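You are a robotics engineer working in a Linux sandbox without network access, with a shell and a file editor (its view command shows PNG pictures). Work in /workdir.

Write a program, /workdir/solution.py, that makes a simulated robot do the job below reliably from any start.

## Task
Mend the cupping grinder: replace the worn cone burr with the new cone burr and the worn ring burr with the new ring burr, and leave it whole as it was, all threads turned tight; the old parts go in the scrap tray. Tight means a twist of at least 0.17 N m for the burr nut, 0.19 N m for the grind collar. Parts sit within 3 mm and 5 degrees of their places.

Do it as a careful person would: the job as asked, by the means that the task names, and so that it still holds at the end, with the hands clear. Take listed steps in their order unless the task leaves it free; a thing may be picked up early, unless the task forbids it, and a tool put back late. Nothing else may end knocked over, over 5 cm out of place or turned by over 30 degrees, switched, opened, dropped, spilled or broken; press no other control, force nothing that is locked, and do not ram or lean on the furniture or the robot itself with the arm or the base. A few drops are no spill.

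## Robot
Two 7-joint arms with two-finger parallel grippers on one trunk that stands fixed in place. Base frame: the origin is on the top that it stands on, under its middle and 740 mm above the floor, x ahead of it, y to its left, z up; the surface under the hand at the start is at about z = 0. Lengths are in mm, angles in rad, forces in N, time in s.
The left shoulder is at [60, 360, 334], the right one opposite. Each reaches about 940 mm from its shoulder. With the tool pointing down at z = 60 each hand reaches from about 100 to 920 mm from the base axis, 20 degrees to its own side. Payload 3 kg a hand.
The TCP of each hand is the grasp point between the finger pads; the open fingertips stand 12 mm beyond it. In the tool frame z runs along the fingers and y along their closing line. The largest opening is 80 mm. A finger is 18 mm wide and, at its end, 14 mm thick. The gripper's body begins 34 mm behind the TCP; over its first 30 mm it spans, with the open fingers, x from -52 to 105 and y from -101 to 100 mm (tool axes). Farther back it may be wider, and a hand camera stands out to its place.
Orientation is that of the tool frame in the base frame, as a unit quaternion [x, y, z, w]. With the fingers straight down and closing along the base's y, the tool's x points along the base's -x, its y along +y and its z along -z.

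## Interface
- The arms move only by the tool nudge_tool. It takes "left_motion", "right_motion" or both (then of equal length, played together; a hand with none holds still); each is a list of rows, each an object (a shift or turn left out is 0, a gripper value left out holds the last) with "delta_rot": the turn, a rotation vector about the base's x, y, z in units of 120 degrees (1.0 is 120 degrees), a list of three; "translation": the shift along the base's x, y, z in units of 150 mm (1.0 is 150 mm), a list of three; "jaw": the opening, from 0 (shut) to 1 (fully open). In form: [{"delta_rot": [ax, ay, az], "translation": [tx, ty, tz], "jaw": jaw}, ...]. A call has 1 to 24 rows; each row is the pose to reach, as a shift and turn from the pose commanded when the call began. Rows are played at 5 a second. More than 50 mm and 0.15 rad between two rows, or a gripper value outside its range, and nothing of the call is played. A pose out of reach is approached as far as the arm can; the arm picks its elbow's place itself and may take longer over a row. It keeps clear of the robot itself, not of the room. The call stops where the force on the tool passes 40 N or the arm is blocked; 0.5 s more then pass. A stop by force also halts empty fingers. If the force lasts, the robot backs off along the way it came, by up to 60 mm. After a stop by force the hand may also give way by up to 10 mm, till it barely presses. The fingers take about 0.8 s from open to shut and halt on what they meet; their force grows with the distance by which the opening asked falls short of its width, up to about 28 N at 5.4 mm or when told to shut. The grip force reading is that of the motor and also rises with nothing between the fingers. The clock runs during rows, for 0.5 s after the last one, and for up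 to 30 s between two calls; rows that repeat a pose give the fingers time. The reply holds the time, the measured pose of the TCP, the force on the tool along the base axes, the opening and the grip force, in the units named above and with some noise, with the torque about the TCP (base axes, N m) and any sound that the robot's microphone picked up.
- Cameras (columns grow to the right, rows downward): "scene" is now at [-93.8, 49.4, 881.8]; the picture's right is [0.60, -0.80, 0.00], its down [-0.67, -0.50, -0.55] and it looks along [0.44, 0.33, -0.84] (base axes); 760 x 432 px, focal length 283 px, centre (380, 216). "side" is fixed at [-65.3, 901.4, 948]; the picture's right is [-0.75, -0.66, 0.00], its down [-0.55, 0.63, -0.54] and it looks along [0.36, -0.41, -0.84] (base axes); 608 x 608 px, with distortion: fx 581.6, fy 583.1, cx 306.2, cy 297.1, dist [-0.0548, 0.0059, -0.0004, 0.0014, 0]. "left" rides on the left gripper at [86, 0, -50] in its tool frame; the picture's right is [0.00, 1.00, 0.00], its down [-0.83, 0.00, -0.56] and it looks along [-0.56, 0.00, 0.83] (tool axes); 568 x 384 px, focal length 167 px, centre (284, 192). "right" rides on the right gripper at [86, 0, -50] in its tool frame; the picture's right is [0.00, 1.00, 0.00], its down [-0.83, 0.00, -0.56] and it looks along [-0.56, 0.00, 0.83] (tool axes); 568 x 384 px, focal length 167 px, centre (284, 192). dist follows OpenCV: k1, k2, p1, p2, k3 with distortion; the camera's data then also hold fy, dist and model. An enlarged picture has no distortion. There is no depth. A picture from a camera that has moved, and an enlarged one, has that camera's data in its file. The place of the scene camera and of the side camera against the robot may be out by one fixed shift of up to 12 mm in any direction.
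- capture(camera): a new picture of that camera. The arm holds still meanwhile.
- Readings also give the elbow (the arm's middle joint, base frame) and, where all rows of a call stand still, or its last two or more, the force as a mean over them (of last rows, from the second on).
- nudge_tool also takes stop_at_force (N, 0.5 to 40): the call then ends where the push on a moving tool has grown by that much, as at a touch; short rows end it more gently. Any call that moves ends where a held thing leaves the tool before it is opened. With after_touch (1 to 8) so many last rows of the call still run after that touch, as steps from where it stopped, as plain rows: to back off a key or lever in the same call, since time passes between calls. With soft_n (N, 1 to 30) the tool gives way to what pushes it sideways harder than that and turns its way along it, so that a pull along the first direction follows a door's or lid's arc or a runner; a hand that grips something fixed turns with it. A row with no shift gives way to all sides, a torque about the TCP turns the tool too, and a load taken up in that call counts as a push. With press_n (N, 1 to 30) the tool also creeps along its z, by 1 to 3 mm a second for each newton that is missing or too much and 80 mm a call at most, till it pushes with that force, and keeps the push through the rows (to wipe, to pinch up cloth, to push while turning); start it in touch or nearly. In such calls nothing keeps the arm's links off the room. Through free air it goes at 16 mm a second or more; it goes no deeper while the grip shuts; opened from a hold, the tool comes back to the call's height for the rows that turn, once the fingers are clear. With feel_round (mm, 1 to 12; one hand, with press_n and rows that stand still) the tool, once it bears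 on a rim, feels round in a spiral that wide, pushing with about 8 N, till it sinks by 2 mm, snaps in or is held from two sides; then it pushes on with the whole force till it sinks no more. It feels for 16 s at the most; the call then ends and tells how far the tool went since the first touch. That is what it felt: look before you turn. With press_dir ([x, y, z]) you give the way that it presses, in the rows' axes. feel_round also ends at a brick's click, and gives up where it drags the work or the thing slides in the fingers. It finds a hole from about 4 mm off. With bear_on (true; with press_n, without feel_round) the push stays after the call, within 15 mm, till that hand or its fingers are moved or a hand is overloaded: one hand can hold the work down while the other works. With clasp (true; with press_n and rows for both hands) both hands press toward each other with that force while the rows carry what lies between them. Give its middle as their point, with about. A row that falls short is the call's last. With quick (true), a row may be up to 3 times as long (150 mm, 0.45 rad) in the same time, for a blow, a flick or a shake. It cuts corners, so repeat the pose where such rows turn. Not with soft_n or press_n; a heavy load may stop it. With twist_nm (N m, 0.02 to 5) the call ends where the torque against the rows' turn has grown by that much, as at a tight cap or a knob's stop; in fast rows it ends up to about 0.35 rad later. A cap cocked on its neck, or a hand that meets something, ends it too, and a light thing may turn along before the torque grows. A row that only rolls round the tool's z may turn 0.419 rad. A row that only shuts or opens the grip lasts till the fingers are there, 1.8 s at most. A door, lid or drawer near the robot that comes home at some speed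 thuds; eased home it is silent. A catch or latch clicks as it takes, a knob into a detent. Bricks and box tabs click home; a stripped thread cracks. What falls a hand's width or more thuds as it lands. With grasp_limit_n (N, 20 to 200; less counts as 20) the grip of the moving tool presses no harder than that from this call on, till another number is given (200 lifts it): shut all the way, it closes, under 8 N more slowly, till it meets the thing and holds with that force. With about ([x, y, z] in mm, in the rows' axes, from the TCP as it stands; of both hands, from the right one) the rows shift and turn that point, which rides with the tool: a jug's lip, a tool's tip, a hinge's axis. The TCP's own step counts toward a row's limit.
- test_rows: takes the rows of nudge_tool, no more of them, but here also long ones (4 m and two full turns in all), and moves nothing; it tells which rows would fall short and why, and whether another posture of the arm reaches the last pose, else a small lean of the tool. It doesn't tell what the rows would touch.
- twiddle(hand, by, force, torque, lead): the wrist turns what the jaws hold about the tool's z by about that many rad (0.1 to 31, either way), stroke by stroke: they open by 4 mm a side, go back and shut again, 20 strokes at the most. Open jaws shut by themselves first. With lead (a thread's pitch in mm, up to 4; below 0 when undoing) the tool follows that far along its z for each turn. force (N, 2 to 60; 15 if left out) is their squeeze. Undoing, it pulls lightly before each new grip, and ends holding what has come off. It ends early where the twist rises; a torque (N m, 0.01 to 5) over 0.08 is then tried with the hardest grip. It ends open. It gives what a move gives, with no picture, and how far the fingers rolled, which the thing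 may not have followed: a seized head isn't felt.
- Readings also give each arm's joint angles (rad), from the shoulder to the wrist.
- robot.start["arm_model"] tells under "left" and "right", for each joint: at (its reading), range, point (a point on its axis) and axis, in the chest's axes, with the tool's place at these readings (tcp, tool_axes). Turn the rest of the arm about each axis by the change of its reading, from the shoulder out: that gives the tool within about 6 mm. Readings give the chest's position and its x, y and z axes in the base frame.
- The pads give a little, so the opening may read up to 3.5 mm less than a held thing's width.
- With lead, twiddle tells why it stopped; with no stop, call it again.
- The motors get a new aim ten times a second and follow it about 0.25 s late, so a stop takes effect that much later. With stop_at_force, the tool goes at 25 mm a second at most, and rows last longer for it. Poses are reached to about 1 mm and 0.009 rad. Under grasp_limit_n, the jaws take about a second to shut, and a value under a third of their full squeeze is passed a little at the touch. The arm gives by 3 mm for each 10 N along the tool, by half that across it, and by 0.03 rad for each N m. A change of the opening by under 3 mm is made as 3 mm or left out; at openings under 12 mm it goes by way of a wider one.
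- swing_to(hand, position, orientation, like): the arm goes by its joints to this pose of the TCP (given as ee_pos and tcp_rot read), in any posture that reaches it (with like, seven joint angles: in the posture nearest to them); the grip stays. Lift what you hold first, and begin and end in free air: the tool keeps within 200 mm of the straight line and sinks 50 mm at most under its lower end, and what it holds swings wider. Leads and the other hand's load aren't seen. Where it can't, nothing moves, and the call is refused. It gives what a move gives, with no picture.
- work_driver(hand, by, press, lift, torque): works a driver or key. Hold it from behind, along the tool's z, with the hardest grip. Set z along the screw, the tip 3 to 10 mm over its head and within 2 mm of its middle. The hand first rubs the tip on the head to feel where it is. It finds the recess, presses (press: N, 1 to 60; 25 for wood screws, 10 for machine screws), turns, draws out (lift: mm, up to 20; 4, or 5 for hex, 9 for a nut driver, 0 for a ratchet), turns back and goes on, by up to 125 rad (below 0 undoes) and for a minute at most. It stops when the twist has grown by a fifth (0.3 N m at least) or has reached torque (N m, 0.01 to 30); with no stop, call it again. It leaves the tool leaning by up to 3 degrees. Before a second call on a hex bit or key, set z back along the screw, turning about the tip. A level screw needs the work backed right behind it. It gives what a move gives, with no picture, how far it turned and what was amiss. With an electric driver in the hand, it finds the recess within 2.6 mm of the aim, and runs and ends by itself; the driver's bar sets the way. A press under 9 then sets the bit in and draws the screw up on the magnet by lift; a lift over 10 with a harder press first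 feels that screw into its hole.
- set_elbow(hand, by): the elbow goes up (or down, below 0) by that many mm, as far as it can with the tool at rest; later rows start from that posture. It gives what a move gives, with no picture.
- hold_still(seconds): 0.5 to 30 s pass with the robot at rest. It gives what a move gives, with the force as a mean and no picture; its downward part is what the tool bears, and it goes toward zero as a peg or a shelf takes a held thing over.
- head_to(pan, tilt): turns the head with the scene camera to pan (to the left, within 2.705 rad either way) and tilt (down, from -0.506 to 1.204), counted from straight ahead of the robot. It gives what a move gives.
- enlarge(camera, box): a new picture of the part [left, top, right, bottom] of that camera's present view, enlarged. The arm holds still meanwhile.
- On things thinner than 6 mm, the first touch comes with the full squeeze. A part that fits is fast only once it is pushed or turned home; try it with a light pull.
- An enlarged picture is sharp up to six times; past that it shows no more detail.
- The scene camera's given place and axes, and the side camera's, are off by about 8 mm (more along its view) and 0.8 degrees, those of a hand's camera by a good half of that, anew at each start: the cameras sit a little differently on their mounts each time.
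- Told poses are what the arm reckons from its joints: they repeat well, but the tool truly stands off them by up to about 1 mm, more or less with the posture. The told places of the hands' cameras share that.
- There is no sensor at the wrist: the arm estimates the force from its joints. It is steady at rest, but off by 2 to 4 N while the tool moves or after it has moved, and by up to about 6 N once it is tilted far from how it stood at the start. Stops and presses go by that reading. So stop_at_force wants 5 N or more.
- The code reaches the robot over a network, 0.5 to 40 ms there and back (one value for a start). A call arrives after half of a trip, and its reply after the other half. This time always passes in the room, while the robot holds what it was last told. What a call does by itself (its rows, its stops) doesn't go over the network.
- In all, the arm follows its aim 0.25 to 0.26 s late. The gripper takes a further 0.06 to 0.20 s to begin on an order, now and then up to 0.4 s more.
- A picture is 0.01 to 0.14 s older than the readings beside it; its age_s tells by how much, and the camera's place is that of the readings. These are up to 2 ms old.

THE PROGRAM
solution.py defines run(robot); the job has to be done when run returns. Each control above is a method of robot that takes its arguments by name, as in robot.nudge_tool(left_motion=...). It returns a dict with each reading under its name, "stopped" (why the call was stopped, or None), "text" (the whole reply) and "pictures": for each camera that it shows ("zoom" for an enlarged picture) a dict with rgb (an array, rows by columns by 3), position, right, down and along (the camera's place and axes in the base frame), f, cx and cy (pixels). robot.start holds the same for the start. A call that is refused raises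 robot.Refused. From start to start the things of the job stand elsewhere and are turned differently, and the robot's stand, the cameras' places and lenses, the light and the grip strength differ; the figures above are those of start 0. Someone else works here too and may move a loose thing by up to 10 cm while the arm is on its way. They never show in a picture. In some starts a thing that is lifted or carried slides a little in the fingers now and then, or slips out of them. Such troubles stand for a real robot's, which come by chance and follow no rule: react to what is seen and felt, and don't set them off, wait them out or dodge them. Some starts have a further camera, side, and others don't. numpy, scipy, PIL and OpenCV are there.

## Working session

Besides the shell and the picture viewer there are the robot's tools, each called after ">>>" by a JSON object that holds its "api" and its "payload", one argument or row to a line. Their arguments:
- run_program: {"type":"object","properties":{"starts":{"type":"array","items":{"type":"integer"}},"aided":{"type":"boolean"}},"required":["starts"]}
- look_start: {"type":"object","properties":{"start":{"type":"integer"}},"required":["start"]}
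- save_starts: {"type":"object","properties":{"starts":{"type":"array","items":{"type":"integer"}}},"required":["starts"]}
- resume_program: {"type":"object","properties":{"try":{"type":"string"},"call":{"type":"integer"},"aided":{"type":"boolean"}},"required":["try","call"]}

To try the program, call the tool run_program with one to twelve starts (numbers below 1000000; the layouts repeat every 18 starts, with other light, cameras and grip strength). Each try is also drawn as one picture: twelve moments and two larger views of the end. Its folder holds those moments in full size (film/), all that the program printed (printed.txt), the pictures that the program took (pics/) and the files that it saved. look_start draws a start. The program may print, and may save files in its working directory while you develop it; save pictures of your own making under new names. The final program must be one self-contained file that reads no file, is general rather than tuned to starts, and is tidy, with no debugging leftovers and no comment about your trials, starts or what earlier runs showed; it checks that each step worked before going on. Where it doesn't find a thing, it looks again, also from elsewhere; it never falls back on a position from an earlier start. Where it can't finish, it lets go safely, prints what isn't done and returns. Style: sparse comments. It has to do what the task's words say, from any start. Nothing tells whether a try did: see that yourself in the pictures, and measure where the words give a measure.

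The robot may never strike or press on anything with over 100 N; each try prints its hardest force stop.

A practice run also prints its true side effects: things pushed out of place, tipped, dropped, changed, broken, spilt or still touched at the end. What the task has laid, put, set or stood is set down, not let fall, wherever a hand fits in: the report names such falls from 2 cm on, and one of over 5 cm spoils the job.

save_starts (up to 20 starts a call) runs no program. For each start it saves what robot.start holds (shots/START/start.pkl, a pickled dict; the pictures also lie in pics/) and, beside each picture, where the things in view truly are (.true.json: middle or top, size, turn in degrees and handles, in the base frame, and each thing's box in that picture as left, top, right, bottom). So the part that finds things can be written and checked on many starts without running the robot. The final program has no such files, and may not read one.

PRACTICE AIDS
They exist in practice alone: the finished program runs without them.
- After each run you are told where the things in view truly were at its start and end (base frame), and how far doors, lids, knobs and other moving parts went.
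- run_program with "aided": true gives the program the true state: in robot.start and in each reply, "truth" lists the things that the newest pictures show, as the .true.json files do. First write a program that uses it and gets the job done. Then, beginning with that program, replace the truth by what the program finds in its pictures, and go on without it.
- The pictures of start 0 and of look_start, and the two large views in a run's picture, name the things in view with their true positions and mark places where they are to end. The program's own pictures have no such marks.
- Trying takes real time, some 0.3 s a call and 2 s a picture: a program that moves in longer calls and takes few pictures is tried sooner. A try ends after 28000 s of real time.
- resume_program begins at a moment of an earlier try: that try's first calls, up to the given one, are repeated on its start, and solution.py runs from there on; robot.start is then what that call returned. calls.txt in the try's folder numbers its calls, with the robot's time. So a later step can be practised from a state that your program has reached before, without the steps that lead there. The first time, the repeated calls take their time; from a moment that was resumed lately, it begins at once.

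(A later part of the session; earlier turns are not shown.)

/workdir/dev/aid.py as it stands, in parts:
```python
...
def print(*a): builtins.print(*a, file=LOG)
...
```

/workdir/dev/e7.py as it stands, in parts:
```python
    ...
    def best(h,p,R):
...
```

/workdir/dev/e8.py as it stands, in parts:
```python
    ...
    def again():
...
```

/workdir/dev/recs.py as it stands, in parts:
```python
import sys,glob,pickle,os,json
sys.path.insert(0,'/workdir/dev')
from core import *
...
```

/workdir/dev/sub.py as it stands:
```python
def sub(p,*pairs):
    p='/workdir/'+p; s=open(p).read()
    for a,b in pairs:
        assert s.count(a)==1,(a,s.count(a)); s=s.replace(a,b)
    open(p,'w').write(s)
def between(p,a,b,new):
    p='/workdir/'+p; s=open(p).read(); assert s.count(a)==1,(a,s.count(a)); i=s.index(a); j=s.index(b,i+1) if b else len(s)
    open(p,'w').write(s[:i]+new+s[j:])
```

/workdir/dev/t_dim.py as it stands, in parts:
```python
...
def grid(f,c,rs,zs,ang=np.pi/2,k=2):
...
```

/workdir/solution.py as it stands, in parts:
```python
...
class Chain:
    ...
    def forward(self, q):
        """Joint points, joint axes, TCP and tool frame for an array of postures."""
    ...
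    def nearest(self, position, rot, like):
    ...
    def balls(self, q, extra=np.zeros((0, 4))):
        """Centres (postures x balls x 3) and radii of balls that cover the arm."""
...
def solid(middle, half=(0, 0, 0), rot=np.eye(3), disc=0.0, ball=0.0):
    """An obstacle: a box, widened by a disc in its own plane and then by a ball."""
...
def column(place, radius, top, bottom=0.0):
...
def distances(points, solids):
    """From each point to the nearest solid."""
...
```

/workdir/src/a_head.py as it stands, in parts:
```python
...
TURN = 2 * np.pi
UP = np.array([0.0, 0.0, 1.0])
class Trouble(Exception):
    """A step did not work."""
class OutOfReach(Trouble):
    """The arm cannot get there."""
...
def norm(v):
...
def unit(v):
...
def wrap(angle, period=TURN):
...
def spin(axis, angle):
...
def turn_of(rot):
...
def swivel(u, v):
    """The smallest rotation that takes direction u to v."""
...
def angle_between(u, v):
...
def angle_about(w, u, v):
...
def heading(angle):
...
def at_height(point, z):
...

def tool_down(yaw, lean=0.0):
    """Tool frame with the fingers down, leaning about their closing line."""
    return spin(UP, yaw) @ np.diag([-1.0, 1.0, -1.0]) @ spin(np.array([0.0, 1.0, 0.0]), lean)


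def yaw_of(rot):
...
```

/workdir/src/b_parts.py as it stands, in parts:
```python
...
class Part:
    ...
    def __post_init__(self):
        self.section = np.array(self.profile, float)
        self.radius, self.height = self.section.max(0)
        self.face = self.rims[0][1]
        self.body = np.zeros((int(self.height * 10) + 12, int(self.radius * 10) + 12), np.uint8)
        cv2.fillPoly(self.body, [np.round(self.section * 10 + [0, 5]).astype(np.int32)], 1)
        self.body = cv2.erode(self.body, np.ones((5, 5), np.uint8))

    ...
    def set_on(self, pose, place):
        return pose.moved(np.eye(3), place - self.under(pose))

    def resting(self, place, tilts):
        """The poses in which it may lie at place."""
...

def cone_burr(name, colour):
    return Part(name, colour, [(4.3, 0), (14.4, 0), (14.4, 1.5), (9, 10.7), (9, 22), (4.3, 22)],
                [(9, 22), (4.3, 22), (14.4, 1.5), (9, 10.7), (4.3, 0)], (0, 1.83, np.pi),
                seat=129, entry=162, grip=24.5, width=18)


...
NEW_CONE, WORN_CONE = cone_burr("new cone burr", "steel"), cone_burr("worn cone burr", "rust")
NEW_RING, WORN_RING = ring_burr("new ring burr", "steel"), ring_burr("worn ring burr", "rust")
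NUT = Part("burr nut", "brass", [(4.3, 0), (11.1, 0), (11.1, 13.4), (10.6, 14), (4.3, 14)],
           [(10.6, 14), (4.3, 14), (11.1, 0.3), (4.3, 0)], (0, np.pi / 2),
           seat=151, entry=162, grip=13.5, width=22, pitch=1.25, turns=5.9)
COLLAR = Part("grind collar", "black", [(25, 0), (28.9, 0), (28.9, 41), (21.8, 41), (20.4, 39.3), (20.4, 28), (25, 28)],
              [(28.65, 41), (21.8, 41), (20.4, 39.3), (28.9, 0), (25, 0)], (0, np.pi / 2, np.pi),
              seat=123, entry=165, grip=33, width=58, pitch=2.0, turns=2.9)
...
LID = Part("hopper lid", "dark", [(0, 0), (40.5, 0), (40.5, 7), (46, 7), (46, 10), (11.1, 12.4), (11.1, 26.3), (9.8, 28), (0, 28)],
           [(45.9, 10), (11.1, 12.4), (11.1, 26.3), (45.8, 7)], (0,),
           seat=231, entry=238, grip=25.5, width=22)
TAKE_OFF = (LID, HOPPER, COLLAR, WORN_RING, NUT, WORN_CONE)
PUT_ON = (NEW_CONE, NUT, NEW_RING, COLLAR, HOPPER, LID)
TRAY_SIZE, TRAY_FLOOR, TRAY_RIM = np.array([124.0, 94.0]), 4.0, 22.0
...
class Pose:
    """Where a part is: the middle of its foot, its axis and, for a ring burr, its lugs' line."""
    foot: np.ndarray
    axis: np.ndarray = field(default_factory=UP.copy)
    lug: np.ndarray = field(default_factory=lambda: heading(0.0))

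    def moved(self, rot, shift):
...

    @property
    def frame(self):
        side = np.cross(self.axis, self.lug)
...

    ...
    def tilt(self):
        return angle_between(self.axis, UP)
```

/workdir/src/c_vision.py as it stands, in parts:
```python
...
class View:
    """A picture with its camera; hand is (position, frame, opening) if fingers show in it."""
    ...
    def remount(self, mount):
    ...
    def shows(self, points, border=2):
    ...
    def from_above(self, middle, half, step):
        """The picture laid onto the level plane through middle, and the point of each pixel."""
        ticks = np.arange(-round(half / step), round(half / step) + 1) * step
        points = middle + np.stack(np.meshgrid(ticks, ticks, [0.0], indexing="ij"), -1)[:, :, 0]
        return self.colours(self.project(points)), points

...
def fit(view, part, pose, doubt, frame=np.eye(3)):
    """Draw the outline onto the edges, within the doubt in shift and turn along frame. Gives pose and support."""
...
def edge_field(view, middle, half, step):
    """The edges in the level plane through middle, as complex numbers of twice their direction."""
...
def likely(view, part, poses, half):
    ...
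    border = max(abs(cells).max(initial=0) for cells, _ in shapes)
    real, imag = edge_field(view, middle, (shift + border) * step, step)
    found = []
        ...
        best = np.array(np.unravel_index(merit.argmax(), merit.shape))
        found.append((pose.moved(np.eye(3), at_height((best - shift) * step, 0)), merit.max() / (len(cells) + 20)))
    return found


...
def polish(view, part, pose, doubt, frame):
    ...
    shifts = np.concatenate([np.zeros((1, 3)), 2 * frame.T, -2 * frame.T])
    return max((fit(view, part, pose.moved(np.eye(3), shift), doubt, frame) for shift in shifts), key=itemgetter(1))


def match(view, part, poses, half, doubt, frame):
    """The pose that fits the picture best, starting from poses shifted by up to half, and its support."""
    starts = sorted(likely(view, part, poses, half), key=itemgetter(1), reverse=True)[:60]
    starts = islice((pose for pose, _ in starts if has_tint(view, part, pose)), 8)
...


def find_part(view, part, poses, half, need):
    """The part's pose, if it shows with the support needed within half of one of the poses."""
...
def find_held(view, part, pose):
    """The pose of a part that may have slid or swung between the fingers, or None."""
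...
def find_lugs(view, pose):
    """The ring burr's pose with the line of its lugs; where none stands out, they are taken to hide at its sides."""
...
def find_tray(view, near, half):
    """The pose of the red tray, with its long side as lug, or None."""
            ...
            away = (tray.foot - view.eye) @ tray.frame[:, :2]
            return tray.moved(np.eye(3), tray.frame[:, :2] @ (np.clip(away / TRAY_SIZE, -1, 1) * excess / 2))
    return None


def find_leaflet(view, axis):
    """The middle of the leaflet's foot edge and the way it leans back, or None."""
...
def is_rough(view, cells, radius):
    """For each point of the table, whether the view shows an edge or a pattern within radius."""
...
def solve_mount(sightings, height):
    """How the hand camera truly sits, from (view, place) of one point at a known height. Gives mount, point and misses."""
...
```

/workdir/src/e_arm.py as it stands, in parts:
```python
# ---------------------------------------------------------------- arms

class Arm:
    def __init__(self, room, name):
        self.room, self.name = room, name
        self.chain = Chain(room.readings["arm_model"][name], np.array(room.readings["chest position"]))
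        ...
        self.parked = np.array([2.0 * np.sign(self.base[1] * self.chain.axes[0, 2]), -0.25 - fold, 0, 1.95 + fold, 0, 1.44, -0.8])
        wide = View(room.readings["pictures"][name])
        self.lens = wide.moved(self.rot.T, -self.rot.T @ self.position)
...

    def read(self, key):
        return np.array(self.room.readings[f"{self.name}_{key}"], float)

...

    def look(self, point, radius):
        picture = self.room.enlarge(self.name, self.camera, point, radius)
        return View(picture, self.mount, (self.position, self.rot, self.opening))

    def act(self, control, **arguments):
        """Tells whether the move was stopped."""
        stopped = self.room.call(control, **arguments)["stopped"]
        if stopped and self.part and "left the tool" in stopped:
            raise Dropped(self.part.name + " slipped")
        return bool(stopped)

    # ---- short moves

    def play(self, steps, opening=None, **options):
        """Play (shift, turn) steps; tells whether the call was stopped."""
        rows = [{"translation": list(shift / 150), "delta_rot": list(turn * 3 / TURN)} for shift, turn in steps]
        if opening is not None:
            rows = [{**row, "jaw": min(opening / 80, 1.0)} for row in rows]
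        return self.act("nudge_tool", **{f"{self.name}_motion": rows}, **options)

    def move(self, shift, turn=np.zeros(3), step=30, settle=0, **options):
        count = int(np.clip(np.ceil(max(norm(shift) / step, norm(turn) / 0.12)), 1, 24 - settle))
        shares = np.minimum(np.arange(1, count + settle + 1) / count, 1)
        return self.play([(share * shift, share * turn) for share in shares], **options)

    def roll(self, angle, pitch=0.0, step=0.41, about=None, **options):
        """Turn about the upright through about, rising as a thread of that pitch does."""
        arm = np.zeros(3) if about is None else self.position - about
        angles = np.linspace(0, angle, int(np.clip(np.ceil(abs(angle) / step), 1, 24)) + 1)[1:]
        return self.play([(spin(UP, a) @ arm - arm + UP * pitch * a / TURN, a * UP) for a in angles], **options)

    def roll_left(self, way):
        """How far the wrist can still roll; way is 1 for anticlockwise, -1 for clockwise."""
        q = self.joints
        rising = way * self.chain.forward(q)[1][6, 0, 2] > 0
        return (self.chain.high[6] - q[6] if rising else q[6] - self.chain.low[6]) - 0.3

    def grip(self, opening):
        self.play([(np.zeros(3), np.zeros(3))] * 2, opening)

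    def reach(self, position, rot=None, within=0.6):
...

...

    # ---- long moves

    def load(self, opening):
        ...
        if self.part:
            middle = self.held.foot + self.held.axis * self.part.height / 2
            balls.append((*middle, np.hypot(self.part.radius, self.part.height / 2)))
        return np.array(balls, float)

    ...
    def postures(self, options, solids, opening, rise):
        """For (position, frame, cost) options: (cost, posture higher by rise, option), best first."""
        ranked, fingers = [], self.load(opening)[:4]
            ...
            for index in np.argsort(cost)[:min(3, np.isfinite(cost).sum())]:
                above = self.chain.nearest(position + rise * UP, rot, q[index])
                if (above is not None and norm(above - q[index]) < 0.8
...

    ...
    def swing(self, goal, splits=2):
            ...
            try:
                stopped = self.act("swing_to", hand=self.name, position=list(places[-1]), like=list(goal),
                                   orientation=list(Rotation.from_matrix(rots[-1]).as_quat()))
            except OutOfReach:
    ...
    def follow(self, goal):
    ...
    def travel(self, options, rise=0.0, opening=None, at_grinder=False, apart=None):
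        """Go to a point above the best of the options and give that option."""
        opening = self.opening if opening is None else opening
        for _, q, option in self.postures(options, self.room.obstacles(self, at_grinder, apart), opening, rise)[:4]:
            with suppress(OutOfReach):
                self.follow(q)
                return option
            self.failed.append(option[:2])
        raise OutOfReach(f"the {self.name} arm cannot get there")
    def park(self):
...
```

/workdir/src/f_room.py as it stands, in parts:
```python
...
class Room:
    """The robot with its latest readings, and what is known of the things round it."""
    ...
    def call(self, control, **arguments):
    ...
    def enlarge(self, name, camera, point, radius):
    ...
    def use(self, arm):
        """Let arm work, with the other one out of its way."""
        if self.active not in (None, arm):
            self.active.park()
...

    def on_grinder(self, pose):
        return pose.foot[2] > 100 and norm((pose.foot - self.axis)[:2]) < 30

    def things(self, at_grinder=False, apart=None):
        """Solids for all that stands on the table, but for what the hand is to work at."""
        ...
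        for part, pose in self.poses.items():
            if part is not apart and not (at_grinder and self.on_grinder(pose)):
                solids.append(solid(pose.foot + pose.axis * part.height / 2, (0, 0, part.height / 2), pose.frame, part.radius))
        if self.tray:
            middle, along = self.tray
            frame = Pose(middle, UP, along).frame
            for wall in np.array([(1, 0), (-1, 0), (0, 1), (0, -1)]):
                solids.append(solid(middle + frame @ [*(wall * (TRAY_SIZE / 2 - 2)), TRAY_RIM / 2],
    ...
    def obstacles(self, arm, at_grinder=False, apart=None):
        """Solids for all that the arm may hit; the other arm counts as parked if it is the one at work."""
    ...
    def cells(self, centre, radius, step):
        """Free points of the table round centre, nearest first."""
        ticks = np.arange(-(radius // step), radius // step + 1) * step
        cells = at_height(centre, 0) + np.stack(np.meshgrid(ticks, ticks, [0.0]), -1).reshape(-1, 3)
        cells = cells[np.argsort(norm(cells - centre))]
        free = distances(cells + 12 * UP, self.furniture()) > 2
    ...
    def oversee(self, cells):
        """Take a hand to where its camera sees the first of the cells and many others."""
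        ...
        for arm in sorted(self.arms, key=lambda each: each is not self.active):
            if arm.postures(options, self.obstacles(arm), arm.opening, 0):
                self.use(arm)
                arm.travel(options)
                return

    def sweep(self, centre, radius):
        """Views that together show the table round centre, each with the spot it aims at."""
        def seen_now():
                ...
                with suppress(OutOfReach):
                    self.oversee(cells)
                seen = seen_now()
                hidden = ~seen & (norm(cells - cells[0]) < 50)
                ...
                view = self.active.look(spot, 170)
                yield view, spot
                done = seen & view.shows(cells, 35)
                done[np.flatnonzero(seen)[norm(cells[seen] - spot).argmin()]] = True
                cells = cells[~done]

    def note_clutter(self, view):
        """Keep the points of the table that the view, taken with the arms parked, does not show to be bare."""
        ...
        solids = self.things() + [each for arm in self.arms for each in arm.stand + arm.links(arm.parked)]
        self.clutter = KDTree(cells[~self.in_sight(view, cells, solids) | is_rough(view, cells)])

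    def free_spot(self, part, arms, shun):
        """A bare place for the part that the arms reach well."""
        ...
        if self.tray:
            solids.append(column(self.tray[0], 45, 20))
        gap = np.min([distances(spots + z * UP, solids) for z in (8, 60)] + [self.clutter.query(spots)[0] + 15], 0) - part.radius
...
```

```bash
cd /workdir; mkdir -p old; cp src/e_arm.py src/f_room.py src/g_job.py old/
python3 - <<'P'
import sys; sys.path.insert(0,'/workdir/dev')
from sub import *
sub('src/a_head.py',
('''def tool_down(''','''def grid(centre, radius, step):
    ticks = np.arange(-(radius // step), radius // step + 1) * step
    return centre + np.stack(np.meshgrid(ticks, ticks, [0.0], indexing="ij"), -1)[:, :, 0]


def tool_down('''))
sub('src/c_vision.py',
('''        ticks = np.arange(-round(half / step), round(half / step) + 1) * step
        points = middle + np.stack(np.meshgrid(ticks, ticks, [0.0], indexing="ij"), -1)[:, :, 0]
''','''        points = grid(middle, half, step)
'''),
('edge_field(view, middle, (shift + border) * step, step)','edge_field(view, middle, (shift + border + 0.5) * step, step)'),
('reverse=True)[:60]','reverse=True)[:300]'),
('found.append((pose.moved(np.eye(3), at_height((best - shift) * step, 0)),','found.append((pose.shifted(at_height((best - shift) * step, 0)),'),
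('fit(view, part, pose.moved(np.eye(3), shift), doubt, frame)','fit(view, part, pose.shifted(shift), doubt, frame)'),
('tray.moved(np.eye(3), tray.frame','tray.shifted(tray.frame'))
sub('src/b_parts.py',
('''        self.face = self.rims[0][1]
''','''        self.face, self.sole = self.rims[0][1], self.section[1, 0]
        self.size = np.hypot(self.radius, self.height / 2)
        self.worn = self.colour == "rust"
'''),
('pose.moved(np.eye(3), place - self.under(pose))','pose.shifted(place - self.under(pose))'),
('''

def cone_burr''','''
    def hold(self, pose):
        """The point of its axis that the pads take it at, its width there and the wall's radius if that is pinched."""
        height = min(self.grip, self.height - 3)
        if pose.tilt > 2.4:
            return pose.foot + (self.height - height) * pose.axis, 2 * self.sole, 0.0
        return pose.foot + height * pose.axis, self.width, self.wall


def cone_burr'''),
('''    @property
    def frame(self):''','''    def shifted(self, shift):
        return Pose(self.foot + shift, self.axis, self.lug)

    @property
    def frame(self):'''),
('''        return angle_between(self.axis, UP)''','''        return angle_between(self.axis, UP)

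    @property
    def on_grinder(self):
        return self.foot[2] > 100'''))

between('src/e_arm.py','        wide = View(room.readings','    def read(self','''        self.lens = View(room.readings["pictures"][name]).moved(self.rot.T, -self.rot.T @ self.position)
        self.target = self.position, self.rot       # the pose last commanded
        self.mount = self.axis = None               # how its camera sits, and where it has the grinder's axis
        self.part = self.held = self.width = None   # what the hand holds, its pose in the tool frame and the opening
        self.failed = []                            # poses that were of no use

''')
between('src/e_arm.py','    def look(self','    # ---- long moves','''    def look(self, point, radius):
        picture = self.room.enlarge(self.name, self.camera, point, radius)
        return View(picture, self.mount, (self.position, self.rot, self.opening), self.lens.ground)

    def grips(self, width):
        return -2.2 - width / 30 < self.opening - width < 7

    def act(self, control, goal, **arguments):
        """Run a control that takes the tool to goal; tells whether it was stopped."""
        reply = self.room.call(control, **arguments)
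        stopped = reply["stopped"] or ""
        astray = stopped or "out of reach" in reply["text"] or "press_n" in arguments
        self.target = (self.position, self.rot) if astray else goal
        if "left the tool" in stopped:
            self.width = np.inf
            raise Trouble(f"something slipped from the {self.name} hand")
        return bool(stopped)

    # ---- short moves

    def play(self, steps, opening=None, **options):
        """Play (shift, turn) steps; tells whether the call was stopped."""
        rows = [{"translation": list(shift / 150), "delta_rot": list(turn * 3 / TURN)} for shift, turn in steps]
        if opening is not None:
            rows = [{**row, "jaw": min(opening / 80, 1.0)} for row in rows]
        (position, rot), (shift, turn) = self.target, steps[-1]
        goal = position + shift, Rotation.from_rotvec(turn).as_matrix() @ rot
        return self.act("nudge_tool", goal, **{f"{self.name}_motion": rows}, **options)

    def move(self, shift, turn=np.zeros(3), step=30, settle=0, **options):
        count = int(np.clip(np.ceil(max(norm(shift) / step, norm(turn) / 0.12)), 1, 24 - settle))
        shares = np.minimum(np.arange(1, count + settle + 1) / count, 1)
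        return self.play([(share * shift, share * turn) for share in shares], **options)

    def stay(self, **options):
        self.move(np.zeros(3), settle=1, **options)

    def roll(self, angle, pitch=0.0, step=0.41, about=None):
        """Turn about the upright through about, rising as a thread of that pitch does."""
        lever = np.zeros(3) if about is None else self.target[0] - about
        angles = np.linspace(0, angle, int(np.clip(np.ceil(abs(angle) / step), 1, 24)) + 1)[1:]
        return self.play([(spin(UP, a) @ lever - lever + UP * pitch * a / TURN, a * UP) for a in angles])

    def roll_left(self, way):
        """How far the wrist can still roll; way is 1 for anticlockwise, -1 for clockwise."""
        q = self.joints
        rising = way * self.chain.forward(q)[1][6, 0, 2] > 0
        return (self.chain.high[6] - q[6] if rising else q[6] - self.chain.low[6]) - 0.3

    def reach(self, position, rot):
        """Go straight to the pose, and once more if the move ends beside it."""
        for _ in range(2):
            if self.move(position - self.target[0], turn_of(rot @ self.target[1].T)):
                raise Trouble(f"the {self.name} hand met something")
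            miss = norm(position - self.position) + 50 * norm(turn_of(rot @ self.rot.T))
            if miss < 2:
                return
            self.target = self.position, self.rot
        if miss > 4:
            raise OutOfReach(f"the {self.name} hand fell short")
        self.target = position, rot

    def feel(self, position, step=2.0):
        """Go to position or till something is touched; tells whether it was."""
        return self.move(position - self.target[0], step=step, stop_at_force=7)

    def let_go(self):
        self.stay(opening=max(self.opening + 9, 21))
        self.part = None
        self.move(-HOVER * self.rot[:, 2], step=15)

''')
sub('src/e_arm.py',
('''# ---------------------------------------------------------------- arms
''','''# ---------------------------------------------------------------- arms

HOVER = 50.0

'''),
('''            middle = self.held.foot + self.held.axis * self.part.height / 2
            balls.append((*middle, np.hypot(self.part.radius, self.part.height / 2)))
''','''            balls.append((*self.part.middle(self.held), self.part.size))
'''),
('(cost, posture higher by rise, option)','(cost, posture drawn back by rise, option)'),
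('self.chain.nearest(position + rise * UP, rot, q[index])','self.chain.nearest(position - rise * rot[:, 2], rot, q[index])'),
('''self.act("swing_to", hand=self.name, position=list(places[-1]), like=list(goal),
                                   orientation=list(Rotation.from_matrix(rots[-1]).as_quat()))''',
'''self.act("swing_to", (places[-1], rots[-1]), hand=self.name, position=list(places[-1]),
                                   orientation=list(Rotation.from_matrix(rots[-1]).as_quat()), like=list(goal))'''),
('''        """Go to a point above the best of the options and give that option."""''','''        """Go to rise short of the best of the options, with the other arm out of the way, and give that option."""'''),
('''            with suppress(OutOfReach):
                self.follow(q)
''','''            self.room.use(self)
            with suppress(OutOfReach):
                self.follow(q)
'''))

sub('src/f_room.py',
('''        """Let arm work, with the other one out of its way."""
''',''),
('''    def on_grinder(self, pose):
        return pose.foot[2] > 100 and norm((pose.foot - self.axis)[:2]) < 30
''','''    def seat(self, part):
        return Pose(at_height(self.axis, part.seat), UP, heading(0.0) if self.slots is None else self.slots)

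    def in_tray(self, place):
        return bool(self.tray) and (abs((place - self.tray.foot) @ self.tray.frame) < [*TRAY_SIZE / 2, 10]).all()

    def settled(self, part, pose):
        """The seen pose without the small errors in tilt and height that its support rules out."""
        if pose.tilt < 0.07:
            pose = Pose(pose.foot + part.face * (pose.axis - UP), UP, pose.lug)
        under = part.under(pose)
        floor = part.seat if pose.on_grinder else TRAY_FLOOR * self.in_tray(under)
        return part.set_on(pose, at_height(under, floor)) if abs(under[2] - floor) < 3.5 else pose
'''),
('self.on_grinder(pose)','pose.on_grinder'),
('solid(pose.foot + pose.axis * part.height / 2,','solid(part.middle(pose),'),
('''            middle, along = self.tray
            frame = Pose(middle, UP, along).frame
''','''            middle, frame = self.tray.foot, self.tray.frame
'''),
('''        ticks = np.arange(-(radius // step), radius // step + 1) * step
        cells = at_height(centre, 0) + np.stack(np.meshgrid(ticks, ticks, [0.0]), -1).reshape(-1, 3)
''','''        cells = grid(at_height(centre, 0), radius, step).reshape(-1, 3)
'''),
('''            if arm.postures(options, self.obstacles(arm), arm.opening, 0):
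                self.use(arm)
                arm.travel(options)
                return
''','''            with suppress(OutOfReach):
                arm.travel(options)
                return
'''),
('each with the spot it aims at','each with the points of it that it shows'),
('''                with suppress(OutOfReach):
                    self.oversee(cells)
''','''                self.oversee(cells)
'''),
('''                yield view, spot
                done = seen & view.shows(cells, 35)
                done[np.flatnonzero(seen)[norm(cells[seen] - spot).argmin()]] = True
''','''                done = seen & view.shows(cells, 35)
                done[np.flatnonzero(seen)[norm(cells[seen] - spot).argmin()]] = True
                yield view, cells[done]
'''),
('is_rough(view, cells)])','is_rough(view, cells, 7)])'),
('column(self.tray[0], 45, 20)','column(self.tray.foot, 45, 20)'))
P
cat > src/g_job.py <<'E'
# ---------------------------------------------------------------- holds

YAWS = np.arange(24) * TURN / 24
LEANS = (0, 0.3, -0.3, 0.5, -0.5, 0.65, -0.65, 0.8, -0.8)


def gape(width):
    return max(width + 14, 30)


def grasps(part, pose):
    """Ways to take the part, as (position, frame, cost); one that is to be used is best taken along its axis."""
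    point, _, wall = part.hold(pose)
    lying = abs(pose.axis[2]) < 0.85
    yaws = np.arctan2(pose.axis[1], pose.axis[0]) + np.array([0, np.pi]) if lying else YAWS
    options = []
    for yaw, lean in product(yaws, (0,) if pose.on_grinder or wall and not lying else LEANS):
        rot = tool_down(yaw, lean)
        position = point - max(part.grip + 3 - part.height, 0) * rot[:, 2] - wall * rot[:, 1] + 4 * abs(lean) * UP
        position[2] = max(position[2], part.under(pose)[2] + 1.5 + 12 * np.cos(lean) + 9 * abs(np.sin(lean)))
        bent = abs(lean) if part.worn else angle_between(-rot[:, 2], pose.axis)
        over_lugs = (part.lugs and not lying) * max(abs(pose.lug @ rot[:, 1]) - 0.55, 0)
        options.append((position, rot, 3 * (bent > 0.1) + 8 * bent + 12 * over_lugs))
    return options


def upright_at(part, held, goal, rot):
    """The tool's pose, near rot, that has the held part upright at goal."""
    rot = swivel(rot @ held.axis, UP) @ rot
    if part.lugs:
        rot = spin(UP, wrap(angle_about(UP, rot @ held.lug, goal.lug), np.pi)) @ rot
    return goal.foot - rot @ held.foot, rot


def placings(part, held, goal):
    """Ways to put the held part at goal; on the table it may be left to tip into one of its rests."""
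    bent = np.arctan2(held.axis[0], -held.axis[2])
    if goal.on_grinder:
        return [(*upright_at(part, held, goal, tool_down(yaw)), 0) for yaw in YAWS if abs(bent) < 0.15]
    options = []
    for lean in (np.clip(bent, -0.8, 0.8), *LEANS):
        tilt = abs(wrap(bent - lean))
        short, rest = min((abs(tilt - rest), rest) for rest in part.rests)
        if short < 0.5 * np.arctan2(2 * part.sole, part.height):
            options += [(goal.foot - part.under(held.moved(rot, 0)), rot, 12 * short + 8 * rest * (not part.worn))
                        for rot in (tool_down(yaw, lean) for yaw in YAWS)]
    return options


def agree(part, pose, other):
    return (norm(pose.foot - other.foot) < 3 and angle_between(pose.axis, other.axis) < 0.09
            and (not part.lugs or pose.tilt > 0.3 or abs(pose.lug @ other.lug) > np.cos(0.14)))


# ---------------------------------------------------------------- the job

class Job:
    def __init__(self, robot):
        self.room = Room(robot)
        self.shunned = []
        self.steps = ([(self.scrap if part.worn else self.remove, part) for part in TAKE_OFF]
                      + [(self.install, part) for part in PUT_ON])

    # ---- finding things

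    def find_grinder(self):
        """The grinder's axis, roughly, and the head camera's view of the table."""
        room = self.room
        for pan, tilt in (room.readings["head pan, tilt"], (0.0, 1.0), (0.7, 1.0), (-0.7, 1.0)):
            room.call("head_to", pan=pan, tilt=tilt)
            wide = View(room.call("capture", camera="scene")["pictures"]["scene"])
            middle = wide.eye + wide.axes[:, 2] * (LID.seat - wide.eye[2]) / wide.axes[2, 2]
            for aside in (0, 300, -300):
                spot = at_height(middle + aside * wide.axes[:, 0] + 60 * unit(at_height(wide.axes[:, 2], 0)), LID.seat)
                view, places = View(room.enlarge("scene", wide, spot, 240)), grid(spot, 300, 100)
                pose = find_part(view, LID, [Pose(place) for place in places[view.shows(places)]], 55, 0.55)
                if pose:
                    return at_height(pose.foot, 0), wide
        raise Trouble("the grinder was not found")

    def calibrate(self, arm, part):
        """Learn how the hand's camera sits, from views of one part from all sides."""
        pose, sightings = self.room.poses[part], []
        for turn, (rise, yaw) in product((0, 1), ((130, 0), (50, 0), (50, 2.1), (130, 2.1), (130, -2.1), (50, -2.1))):
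            spot, half = pose.foot + part.face * pose.axis, 50 if len(sightings) < 3 else 20
            above = part.hold(pose)[0] + (rise + 5) * UP
            try:
                arm.travel([(above, tool_down(yaw + turn + aside, lean), abs(aside) + 9 * abs(lean))
                            for aside in (0, 0.4, -0.4) for lean in (0, 0.35, -0.35)])
            except OutOfReach:
                continue
            view = arm.look(spot, part.size + half)
            seen = find_part(view, part, [pose.shifted(z * UP) for z in range(-16, 17, 4)], half, 0.4)
            if seen is None:
                continue
            sightings.append((view, seen.foot + part.face * seen.axis))
            mount, place, misses = solve_mount(sightings, spot[2])
            if norm(misses).max() > 1.5:
                del sightings[norm(misses).argmax()]
                continue
            arm.mount, pose = mount, pose.shifted(place - spot)
            if len(sightings) == 6:
                break
        if len(sightings) < 4:
            arm.mount = None
            raise Trouble(f"the {part.name} does not show well enough")
        arm.lens.remount(arm.mount)
        self.room.poses[part] = pose
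        if part is LID and pose.on_grinder:
            arm.axis = self.room.axis = at_height(pose.foot, 0)

    def inspect(self, arm, part, pose, need=0.4):
        """The part's pose as the hand's camera sees it near pose, or None."""
        view = arm.look(part.middle(pose), part.size + 18)
        rests = [] if pose.on_grinder else part.resting(part.under(pose), part.rests)
        seen = find_part(view, part, [pose, *rests], 18, need)
        if seen and part.lugs and seen.tilt < 0.3:
            seen = find_lugs(view, seen)
        return seen and self.room.settled(part, seen)

    def pick_out(self, view, part, cells, tilts):
        """The part's pose if it is on one of the cells; what looks like it is checked enlarged."""
        rough = is_rough(view, cells, 22)
        poses = [pose for cell, shows in zip(cells, rough) for pose in part.resting(cell, tilts if shows else (0,))]
        for _ in range(3):
            found = find_part(view, part, poses, 18, 0.3)
            seen = found and self.inspect(self.room.active, part, found, 0.5)
            if seen or not found:
                return seen
            poses = [pose for pose in poses if norm(part.middle(pose) - part.middle(found)) > 35]
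        return None

    def search(self, parts, centre, upright=False):
        """Look over the table, from ever new places, till the parts and the tray are known."""
        room = self.room
        for part in parts:
            room.poses.pop(part, None)
        for radius, leaning in ((470, ()), (470, ()), (750, (0.35, 0.7))):
            for view, cells in room.sweep(centre, radius):
                room.tray = room.tray or find_tray(view, cells.mean(0), 330)
                for part in parts:
                    tilts = (0,) if upright and not leaning else part.rests + leaning
                    seen = part not in room.poses and self.pick_out(view, part, cells, tilts)
                    if seen:
                        room.poses[part] = seen
                if room.tray and all(part in room.poses for part in parts):
                    return
        raise Trouble("not found: " + (", ".join(part.name for part in parts if part not in room.poses) or "scrap tray"))

    def search_grinder(self, part, need):
        """Tells whether the part is seen on the grinder, in its seat or not."""
        room, arm = self.room, self.room.active
        heights = np.arange(part.seat, part.entry + 4, 4)
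        poses = [pose for z in heights for pose in part.resting(at_height(room.axis, z), (0, 0.2))]
        for yaw in (0, 2.1, -2.1):
            with suppress(OutOfReach):
                above = at_height(room.axis, part.entry + part.grip + 40)
                arm.travel([(above, tool_down(yaw + aside), abs(aside)) for aside in (0, 0.5, -0.5)])
                seen = find_part(arm.look(at_height(room.axis, part.entry), part.size + 35), part, poses, 20, need)
                if seen and seen.on_grinder:
                    room.poses[part] = self.inspect(arm, part, seen) or seen
                    return True
        return False

    def find_again(self, part, last):
        if last[2] < 100 or norm((last - self.room.axis)[:2]) > 70 or not self.search_grinder(part, 0.5):
            try:
                self.search([part], last)
            except Trouble:
                if not self.search_grinder(part, 0.35):
                    raise

    def locate(self, arm, part, pose):
        """See where the part is that should be at pose; tells whether it showed from where the hand was."""
        self.room.poses[part] = pose
        first = seen = self.inspect(arm, part, pose)
        if seen is None:
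            arm.failed.append((arm.position + HOVER * arm.rot[:, 2], arm.rot))
            with suppress(OutOfReach):
                others = [each for each in grasps(part, pose) if each[1][:, 0] @ arm.rot[:, 0] < 0.6]
                arm.travel(others, HOVER + 20, None, pose.on_grinder, part)
                seen = self.inspect(arm, part, pose)
        if seen:
            self.room.poses[part] = seen
        else:
            self.find_again(part, pose.foot)
        return first is not None

    def tray_stays(self, arm):
        """Tells whether the tray is where it was; if not, finds it and what was in it again."""
        room, before = self.room, self.room.tray
        inside = [part for part, pose in room.poses.items() if room.in_tray(part.under(pose))]
        room.tray = find_tray(arm.look(before.foot, 200), before.foot, 220)
        if room.tray is None:
            self.search([], before.foot)
        stays = norm(room.tray.foot - before.foot) < 8 and abs(room.tray.lug @ before.lug) > np.cos(0.1)
        if inside and not stays:
            self.search(inside, room.tray.foot)
        return stays

    def survey(self):
        room = self.room
        for arm in room.arms:
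            arm.park()
        rough_axis, overview = self.find_grinder()
        room.axis = rough_axis
        room.poses = {part: room.seat(part) for part in TAKE_OFF}
        for arm in sorted(room.arms, key=lambda each: -self.effort(each, LID, room.seat(LID))):
            with suppress(Trouble):
                self.calibrate(arm, LID)
            room.poses = {part: room.seat(part) for part in TAKE_OFF}
        if all(arm.axis is None for arm in room.arms):
            raise Trouble("the grinder cannot be seen from near")
        room.leaflet = find_leaflet(room.active.look(room.axis, np.inf), room.axis)
        room.note_clutter(overview.moved(np.eye(3), room.axis - rough_axis))
        self.search([NEW_CONE, NEW_RING], room.axis, upright=True)

    # ---- taking

    def effort(self, arm, part, pose, options=None):
        """How awkward the best of the options, or of the grasps, is for the arm; infinite if it has none."""
        options = grasps(part, pose) if options is None else options
        ranked = arm.postures(options, self.room.obstacles(arm, pose.on_grinder, part), part.width + 8, HOVER)
        return ranked[0][0] if ranked else np.inf

    def serves(self, arm, part, goal, held=None):
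        """The arm's effort to put the part at goal, held as given or else straight."""
        held = held or Pose(np.array([0, part.wall, part.grip]), -UP)
        return np.inf if goal.on_grinder and arm.axis is None else self.effort(arm, part, goal, placings(part, held, goal))

    def sight(self, part, goal):
        """Bring a hand over the part till it shows where it was last seen. Gives arm, position and frame."""
        room = self.room

        def cost(arm):
            onward = min(self.serves(arm, part, goal), 12) if goal else 0
            return self.effort(arm, part, room.poses[part]) + onward + (arm is not room.active)

        for _ in range(8):
            arm = min(room.arms, key=cost)
            if arm.mount is None:
                self.calibrate(arm, part)
            pose = room.poses[part]
            position, rot, _ = arm.travel(grasps(part, pose), HOVER, gape(part.hold(pose)[1]), pose.on_grinder, part)
            if self.locate(arm, part, pose) and agree(part, pose, room.poses[part]):
                return arm, position + room.poses[part].foot - pose.foot, rot
        raise Trouble(f"the {part.name} cannot be seen well")

    def grasp(self, part, goal):
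        """Shut a hand on the part. Gives the arm."""
        for _ in range(4):
            arm, position, rot = self.sight(part, goal)
            pose = self.room.poses[part]
            width = part.hold(pose)[1]
            arm.stay(opening=gape(width))
            if part.pitch and pose.on_grinder:
                arm.roll(-arm.roll_left(-1))
                rot = tool_down(yaw_of(arm.rot))
            with suppress(OutOfReach):
                arm.reach(position - 22 * rot[:, 2], rot)
                arm.feel(position, 4)
                if norm(arm.position - position) < 2.5:
                    arm.stay(opening=0)
                    if arm.grips(width):
                        return arm
                    arm.stay(opening=gape(width))
            arm.failed.append((position, rot))
            arm.move(position - HOVER * rot[:, 2] - arm.target[0])
        raise Trouble(f"the {part.name} cannot be gripped")

    def take(self, part, goal):
        """Grip the part, undo it if it is screwed on, and lift it clear. Gives the arm."""
        room = self.room
        arm = self.grasp(part, goal)
        pose = room.poses[part]
        if part is WORN_RING and room.slots is None:
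            room.slots = pose.lug
        point, _, wall = part.hold(pose)
        held = pose.moved(arm.rot.T, -arm.rot.T @ arm.position)
        held.foot[1] += wall - (point - arm.position) @ arm.rot[:, 1]
        if part.pitch and pose.on_grinder:
            self.unscrew(arm, part, pose.foot)
        arm.part, arm.held, arm.width = part, held, arm.opening
        del room.poses[part]
        arm.move((part.entry + 25 - arm.carried.foot[2] if pose.on_grinder else HOVER) * UP, step=12)
        self.check_hold(arm)
        return arm

    def unscrew(self, arm, part, foot):
        """Turn the gripped part, stroke by stroke, till it follows a light pull."""
        while foot[2] < part.seat + (part.turns + 5) * part.pitch:
            angle = arm.roll_left(1)
            arm.roll(angle, part.pitch)
            foot = foot + part.pitch * angle / TURN * UP
            if not arm.move(4 * UP, step=2, settle=2) and arm.position[2] > arm.target[0][2] - 1.5:
                return
            arm.move((foot[2] + part.grip - arm.target[0][2]) * UP)
            self.regrip(arm, part, foot, -1)
        raise Trouble(f"the {part.name} does not come off")

    @staticmethod
    def regrip(arm, part, foot, way):
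        """Let go, wind the wrist that way, and grip the part again."""
        arm.stay(opening=gape(part.width))
        arm.roll(way * arm.roll_left(way))
        arm.reach(foot + part.grip * UP, tool_down(yaw_of(arm.rot)))
        arm.stay(opening=0)
        if not arm.grips(part.width):
            raise Trouble(f"the {part.name} is not between the fingers")

    @staticmethod
    def check_hold(arm):
        """See that the part is still held, and how it sits in the fingers."""
        part, pose = arm.part, arm.carried
        if not arm.grips(arm.width):
            raise Trouble(f"the {part.name} has slipped")
        pose = find_held(arm.look(part.middle(pose), part.size + 10), part, pose) or pose
        arm.held = pose.moved(arm.rot.T, -arm.rot.T @ arm.position)

    # ---- putting

    def bring(self, arm, goal, rise):
        """Carry the held part to rise over goal, and anew if it has swung in the fingers on the way."""
        for _ in range(3):
            before = arm.held
            arm.travel(placings(arm.part, before, goal), rise, arm.width + 7, goal.on_grinder)
            self.check_hold(arm)
            if angle_between(before.axis, arm.held.axis) < 0.08:
                return

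    def set_down(self, arm, place):
        """Lower the part that was brought over place and let go; tells whether it came to bear at that height."""
        part, rot = arm.part, arm.target[1]
        position = place - part.under(arm.held.moved(rot, 0))
        arm.reach(position + 25 * UP, rot)
        arm.feel(position + 4 * UP, 4)
        if not (arm.position[2] < position[2] + 6 and arm.feel(position - 8 * UP) and arm.position[2] < position[2] + 4.5):
            arm.reach(position + HOVER * UP, rot)
            return False
        pose = arm.carried
        arm.let_go()
        self.locate(arm, part, pose)
        return True

    def lay_aside(self, arm, takers):
        """Set the held part down where the takers can get it."""
        for _ in range(12):
            spot = Pose(self.room.free_spot(arm.part, takers, self.shunned))
            with suppress(OutOfReach):
                if all(self.serves(each, arm.part, spot) < 3.5 for each in takers):
                    self.bring(arm, spot, HOVER)
                    if self.set_down(arm, spot.foot):
                        return
            self.shunned.append(spot.foot)
        raise Trouble(f"there is no room for the {arm.part.name}")

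    def insert(self, arm, seat):
        """Lower the held part onto the grinder till it bears in its seat or on its thread."""
        part = arm.part
        entry, leeway = part.entry - part.seat, 3.5 + (part.turns + 1) * part.pitch
        self.bring(arm, seat, entry + 25)
        if part.pitch:
            arm.roll(arm.roll_left(1))
        for turn in (0, 0.1, -0.1, 0.2, -0.2):
            position, rot = upright_at(part, arm.held, Pose(seat.foot, UP, spin(UP, turn) @ seat.lug), arm.target[1])
            arm.reach(position + (entry + 5) * UP, rot)
            arm.feel(position - 3 * UP)
            if arm.position[2] > position[2] + leeway:
                arm.stay(press_n=8, feel_round=3)
            if arm.position[2] < position[2] + leeway:
                return
            arm.move((position[2] + entry + 20 - arm.target[0][2]) * UP, step=12)
            self.check_hold(arm)
        raise Trouble(f"the {part.name} does not go on")

    def screw_on(self, arm, part, seat):
        """Run the part down its thread, then go on by small turns till it proves tight several times running."""
        ahead = (part.turns - 0.3) * TURN
        while ahead > 0.1:
            angle = min(ahead, arm.roll_left(-1))
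            arm.roll(-angle, part.pitch, about=seat.foot)
            ahead -= angle
            self.regrip(arm, part, seat.foot + part.pitch * (ahead / TURN + 0.5) * UP, 1)
        test, angle, times = (self.nut_stays, 3.5, 3) if part is NUT else (self.collar_resists, 0.5, 2)
        proofs = 0
        for _ in range(int(4 * TURN / angle) + times):
            if arm.roll_left(-1) < angle:
                self.regrip(arm, part, seat.foot, 1)
            proofs = proofs + 1 if test(arm, angle) else 0
            if proofs == times:
                return
        raise Trouble(f"the {part.name} does not get tight")

    @staticmethod
    def nut_stays(arm, angle):
        """Turn on; tells whether the nut is so fast that its corners force the turning fingers apart."""
        openings = [arm.opening]
        for _ in range(8):
            arm.roll(-0.13)
            openings.append(arm.opening)
        arm.roll(8 * 0.13 - angle, NUT.pitch, 0.3)
        return min(np.ptp(openings[:5]), np.ptp(openings[4:])) > 0.25

    @staticmethod
    def collar_resists(arm, angle):
        """Turn on; tells whether the collar bears a lasting twist, by what goes of it when the fingers open."""
        arm.roll(-angle, COLLAR.pitch, 0.1)
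        loaded = arm.twist
        arm.stay(opening=gape(COLLAR.width))
        twist = loaded - arm.twist
        arm.stay(opening=0)
        return twist > 0.26

    # ---- the steps

    def fetch(self, part, goal):
        """Get the part into a hand that can put it at goal, setting it down on the way if need be."""
        for _ in range(6):
            arm = self.take(part, goal)
            if self.serves(arm, part, goal, arm.held) < np.inf:
                return arm
            self.lay_aside(arm, [arm] if self.serves(arm, part, goal) < np.inf else self.room.arms)
        raise Trouble(f"no hand gets a good hold of the {part.name}")

    def remove(self, part):
        if self.room.poses[part].on_grinder:
            arm = self.take(part, None)
            self.lay_aside(arm, [arm])

    def tray_spot(self, part, arms):
        """The free place in the tray that one of the arms reaches best."""
        tray, free = self.room.tray, np.maximum(TRAY_SIZE / 2 - part.radius - 18, 0)
        spots = [tray.foot + tray.frame @ [*(free * way), TRAY_FLOOR] for way in product((1, -1), (0, 1, -1))]

        def cost(spot):
            crowded = max(part.size + 8 - distances(spot + 10 * UP, self.room.things()), 0)
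            return 3 * crowded + min(20, *(self.serves(arm, part, Pose(spot)) for arm in arms))

        return Pose(min(spots, key=cost))

    def scrap(self, part):
        room = self.room
        if not room.in_tray(part.under(room.poses[part])):
            arm = self.fetch(part, self.tray_spot(part, room.arms))
            for _ in range(5):
                spot = self.tray_spot(part, [arm])
                self.bring(arm, spot, HOVER)
                over = arm.position
                if self.tray_stays(arm) and norm(arm.position - over) < 2 and self.set_down(arm, spot.foot):
                    self.tray_stays(arm)
                    break
        if part not in room.poses or not room.in_tray(part.under(room.poses[part])):
            raise Trouble(f"the {part.name} is not in the scrap tray")

    def install(self, part):
        room = self.room
        arm = self.fetch(part, room.seat(part))
        seat = room.seat(part).shifted(arm.axis - room.axis)
        self.insert(arm, seat)
        if part.pitch:
            arm.part, room.poses[part] = None, seat
            self.screw_on(arm, part, seat)
        arm.let_go()
        self.locate(arm, part, seat)
        if not agree(part, room.poses[part], seat):
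            raise Trouble(f"the {part.name} is not in its place")

    def free_hands(self):
        """Set down what is still held, or else open the hand and draw it back."""
        arm = next((each for each in self.room.arms if each.part), self.room.active)
        if arm and arm.part and arm.grips(arm.width):
            arm.move(HOVER * UP, step=12)
            self.lay_aside(arm, [arm])
        elif arm:
            arm.let_go()

    def recover(self, part):
        room = self.room
        last = next((arm.carried for arm in room.arms if arm.part), room.poses.get(part, room.seat(part))).foot
        held = any(arm.part and arm.grips(arm.width) for arm in room.arms)
        self.free_hands()
        if not held:
            self.find_again(part, last)

    def persist(self, step, part):
        for attempt in range(7):
            try:
                if attempt:
                    self.recover(part)
                return step(part)
            except Trouble as trouble:
                cause = trouble
        raise cause

    def work(self):
        self.survey()
        while self.steps:
            self.persist(*self.steps[0])
            del self.steps[0]


def run(robot):
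    job = Job(robot)
    try:
        job.work()
    except Exception as error:
        print(f"Stopped because {error}. Not done:", ", ".join(f"{step.__name__} the {part.name}" for step, part in job.steps))
        with suppress(Trouble):
            job.free_hands()
    for arm in job.room.arms:
        with suppress(Trouble):
            arm.park()
E
dev/build.sh; wc -l solution.py; python3 -m pyflakes solution.py 2>&1 | head
```

```text
1539 solution.py
python3.13: No module named pyflakes
```

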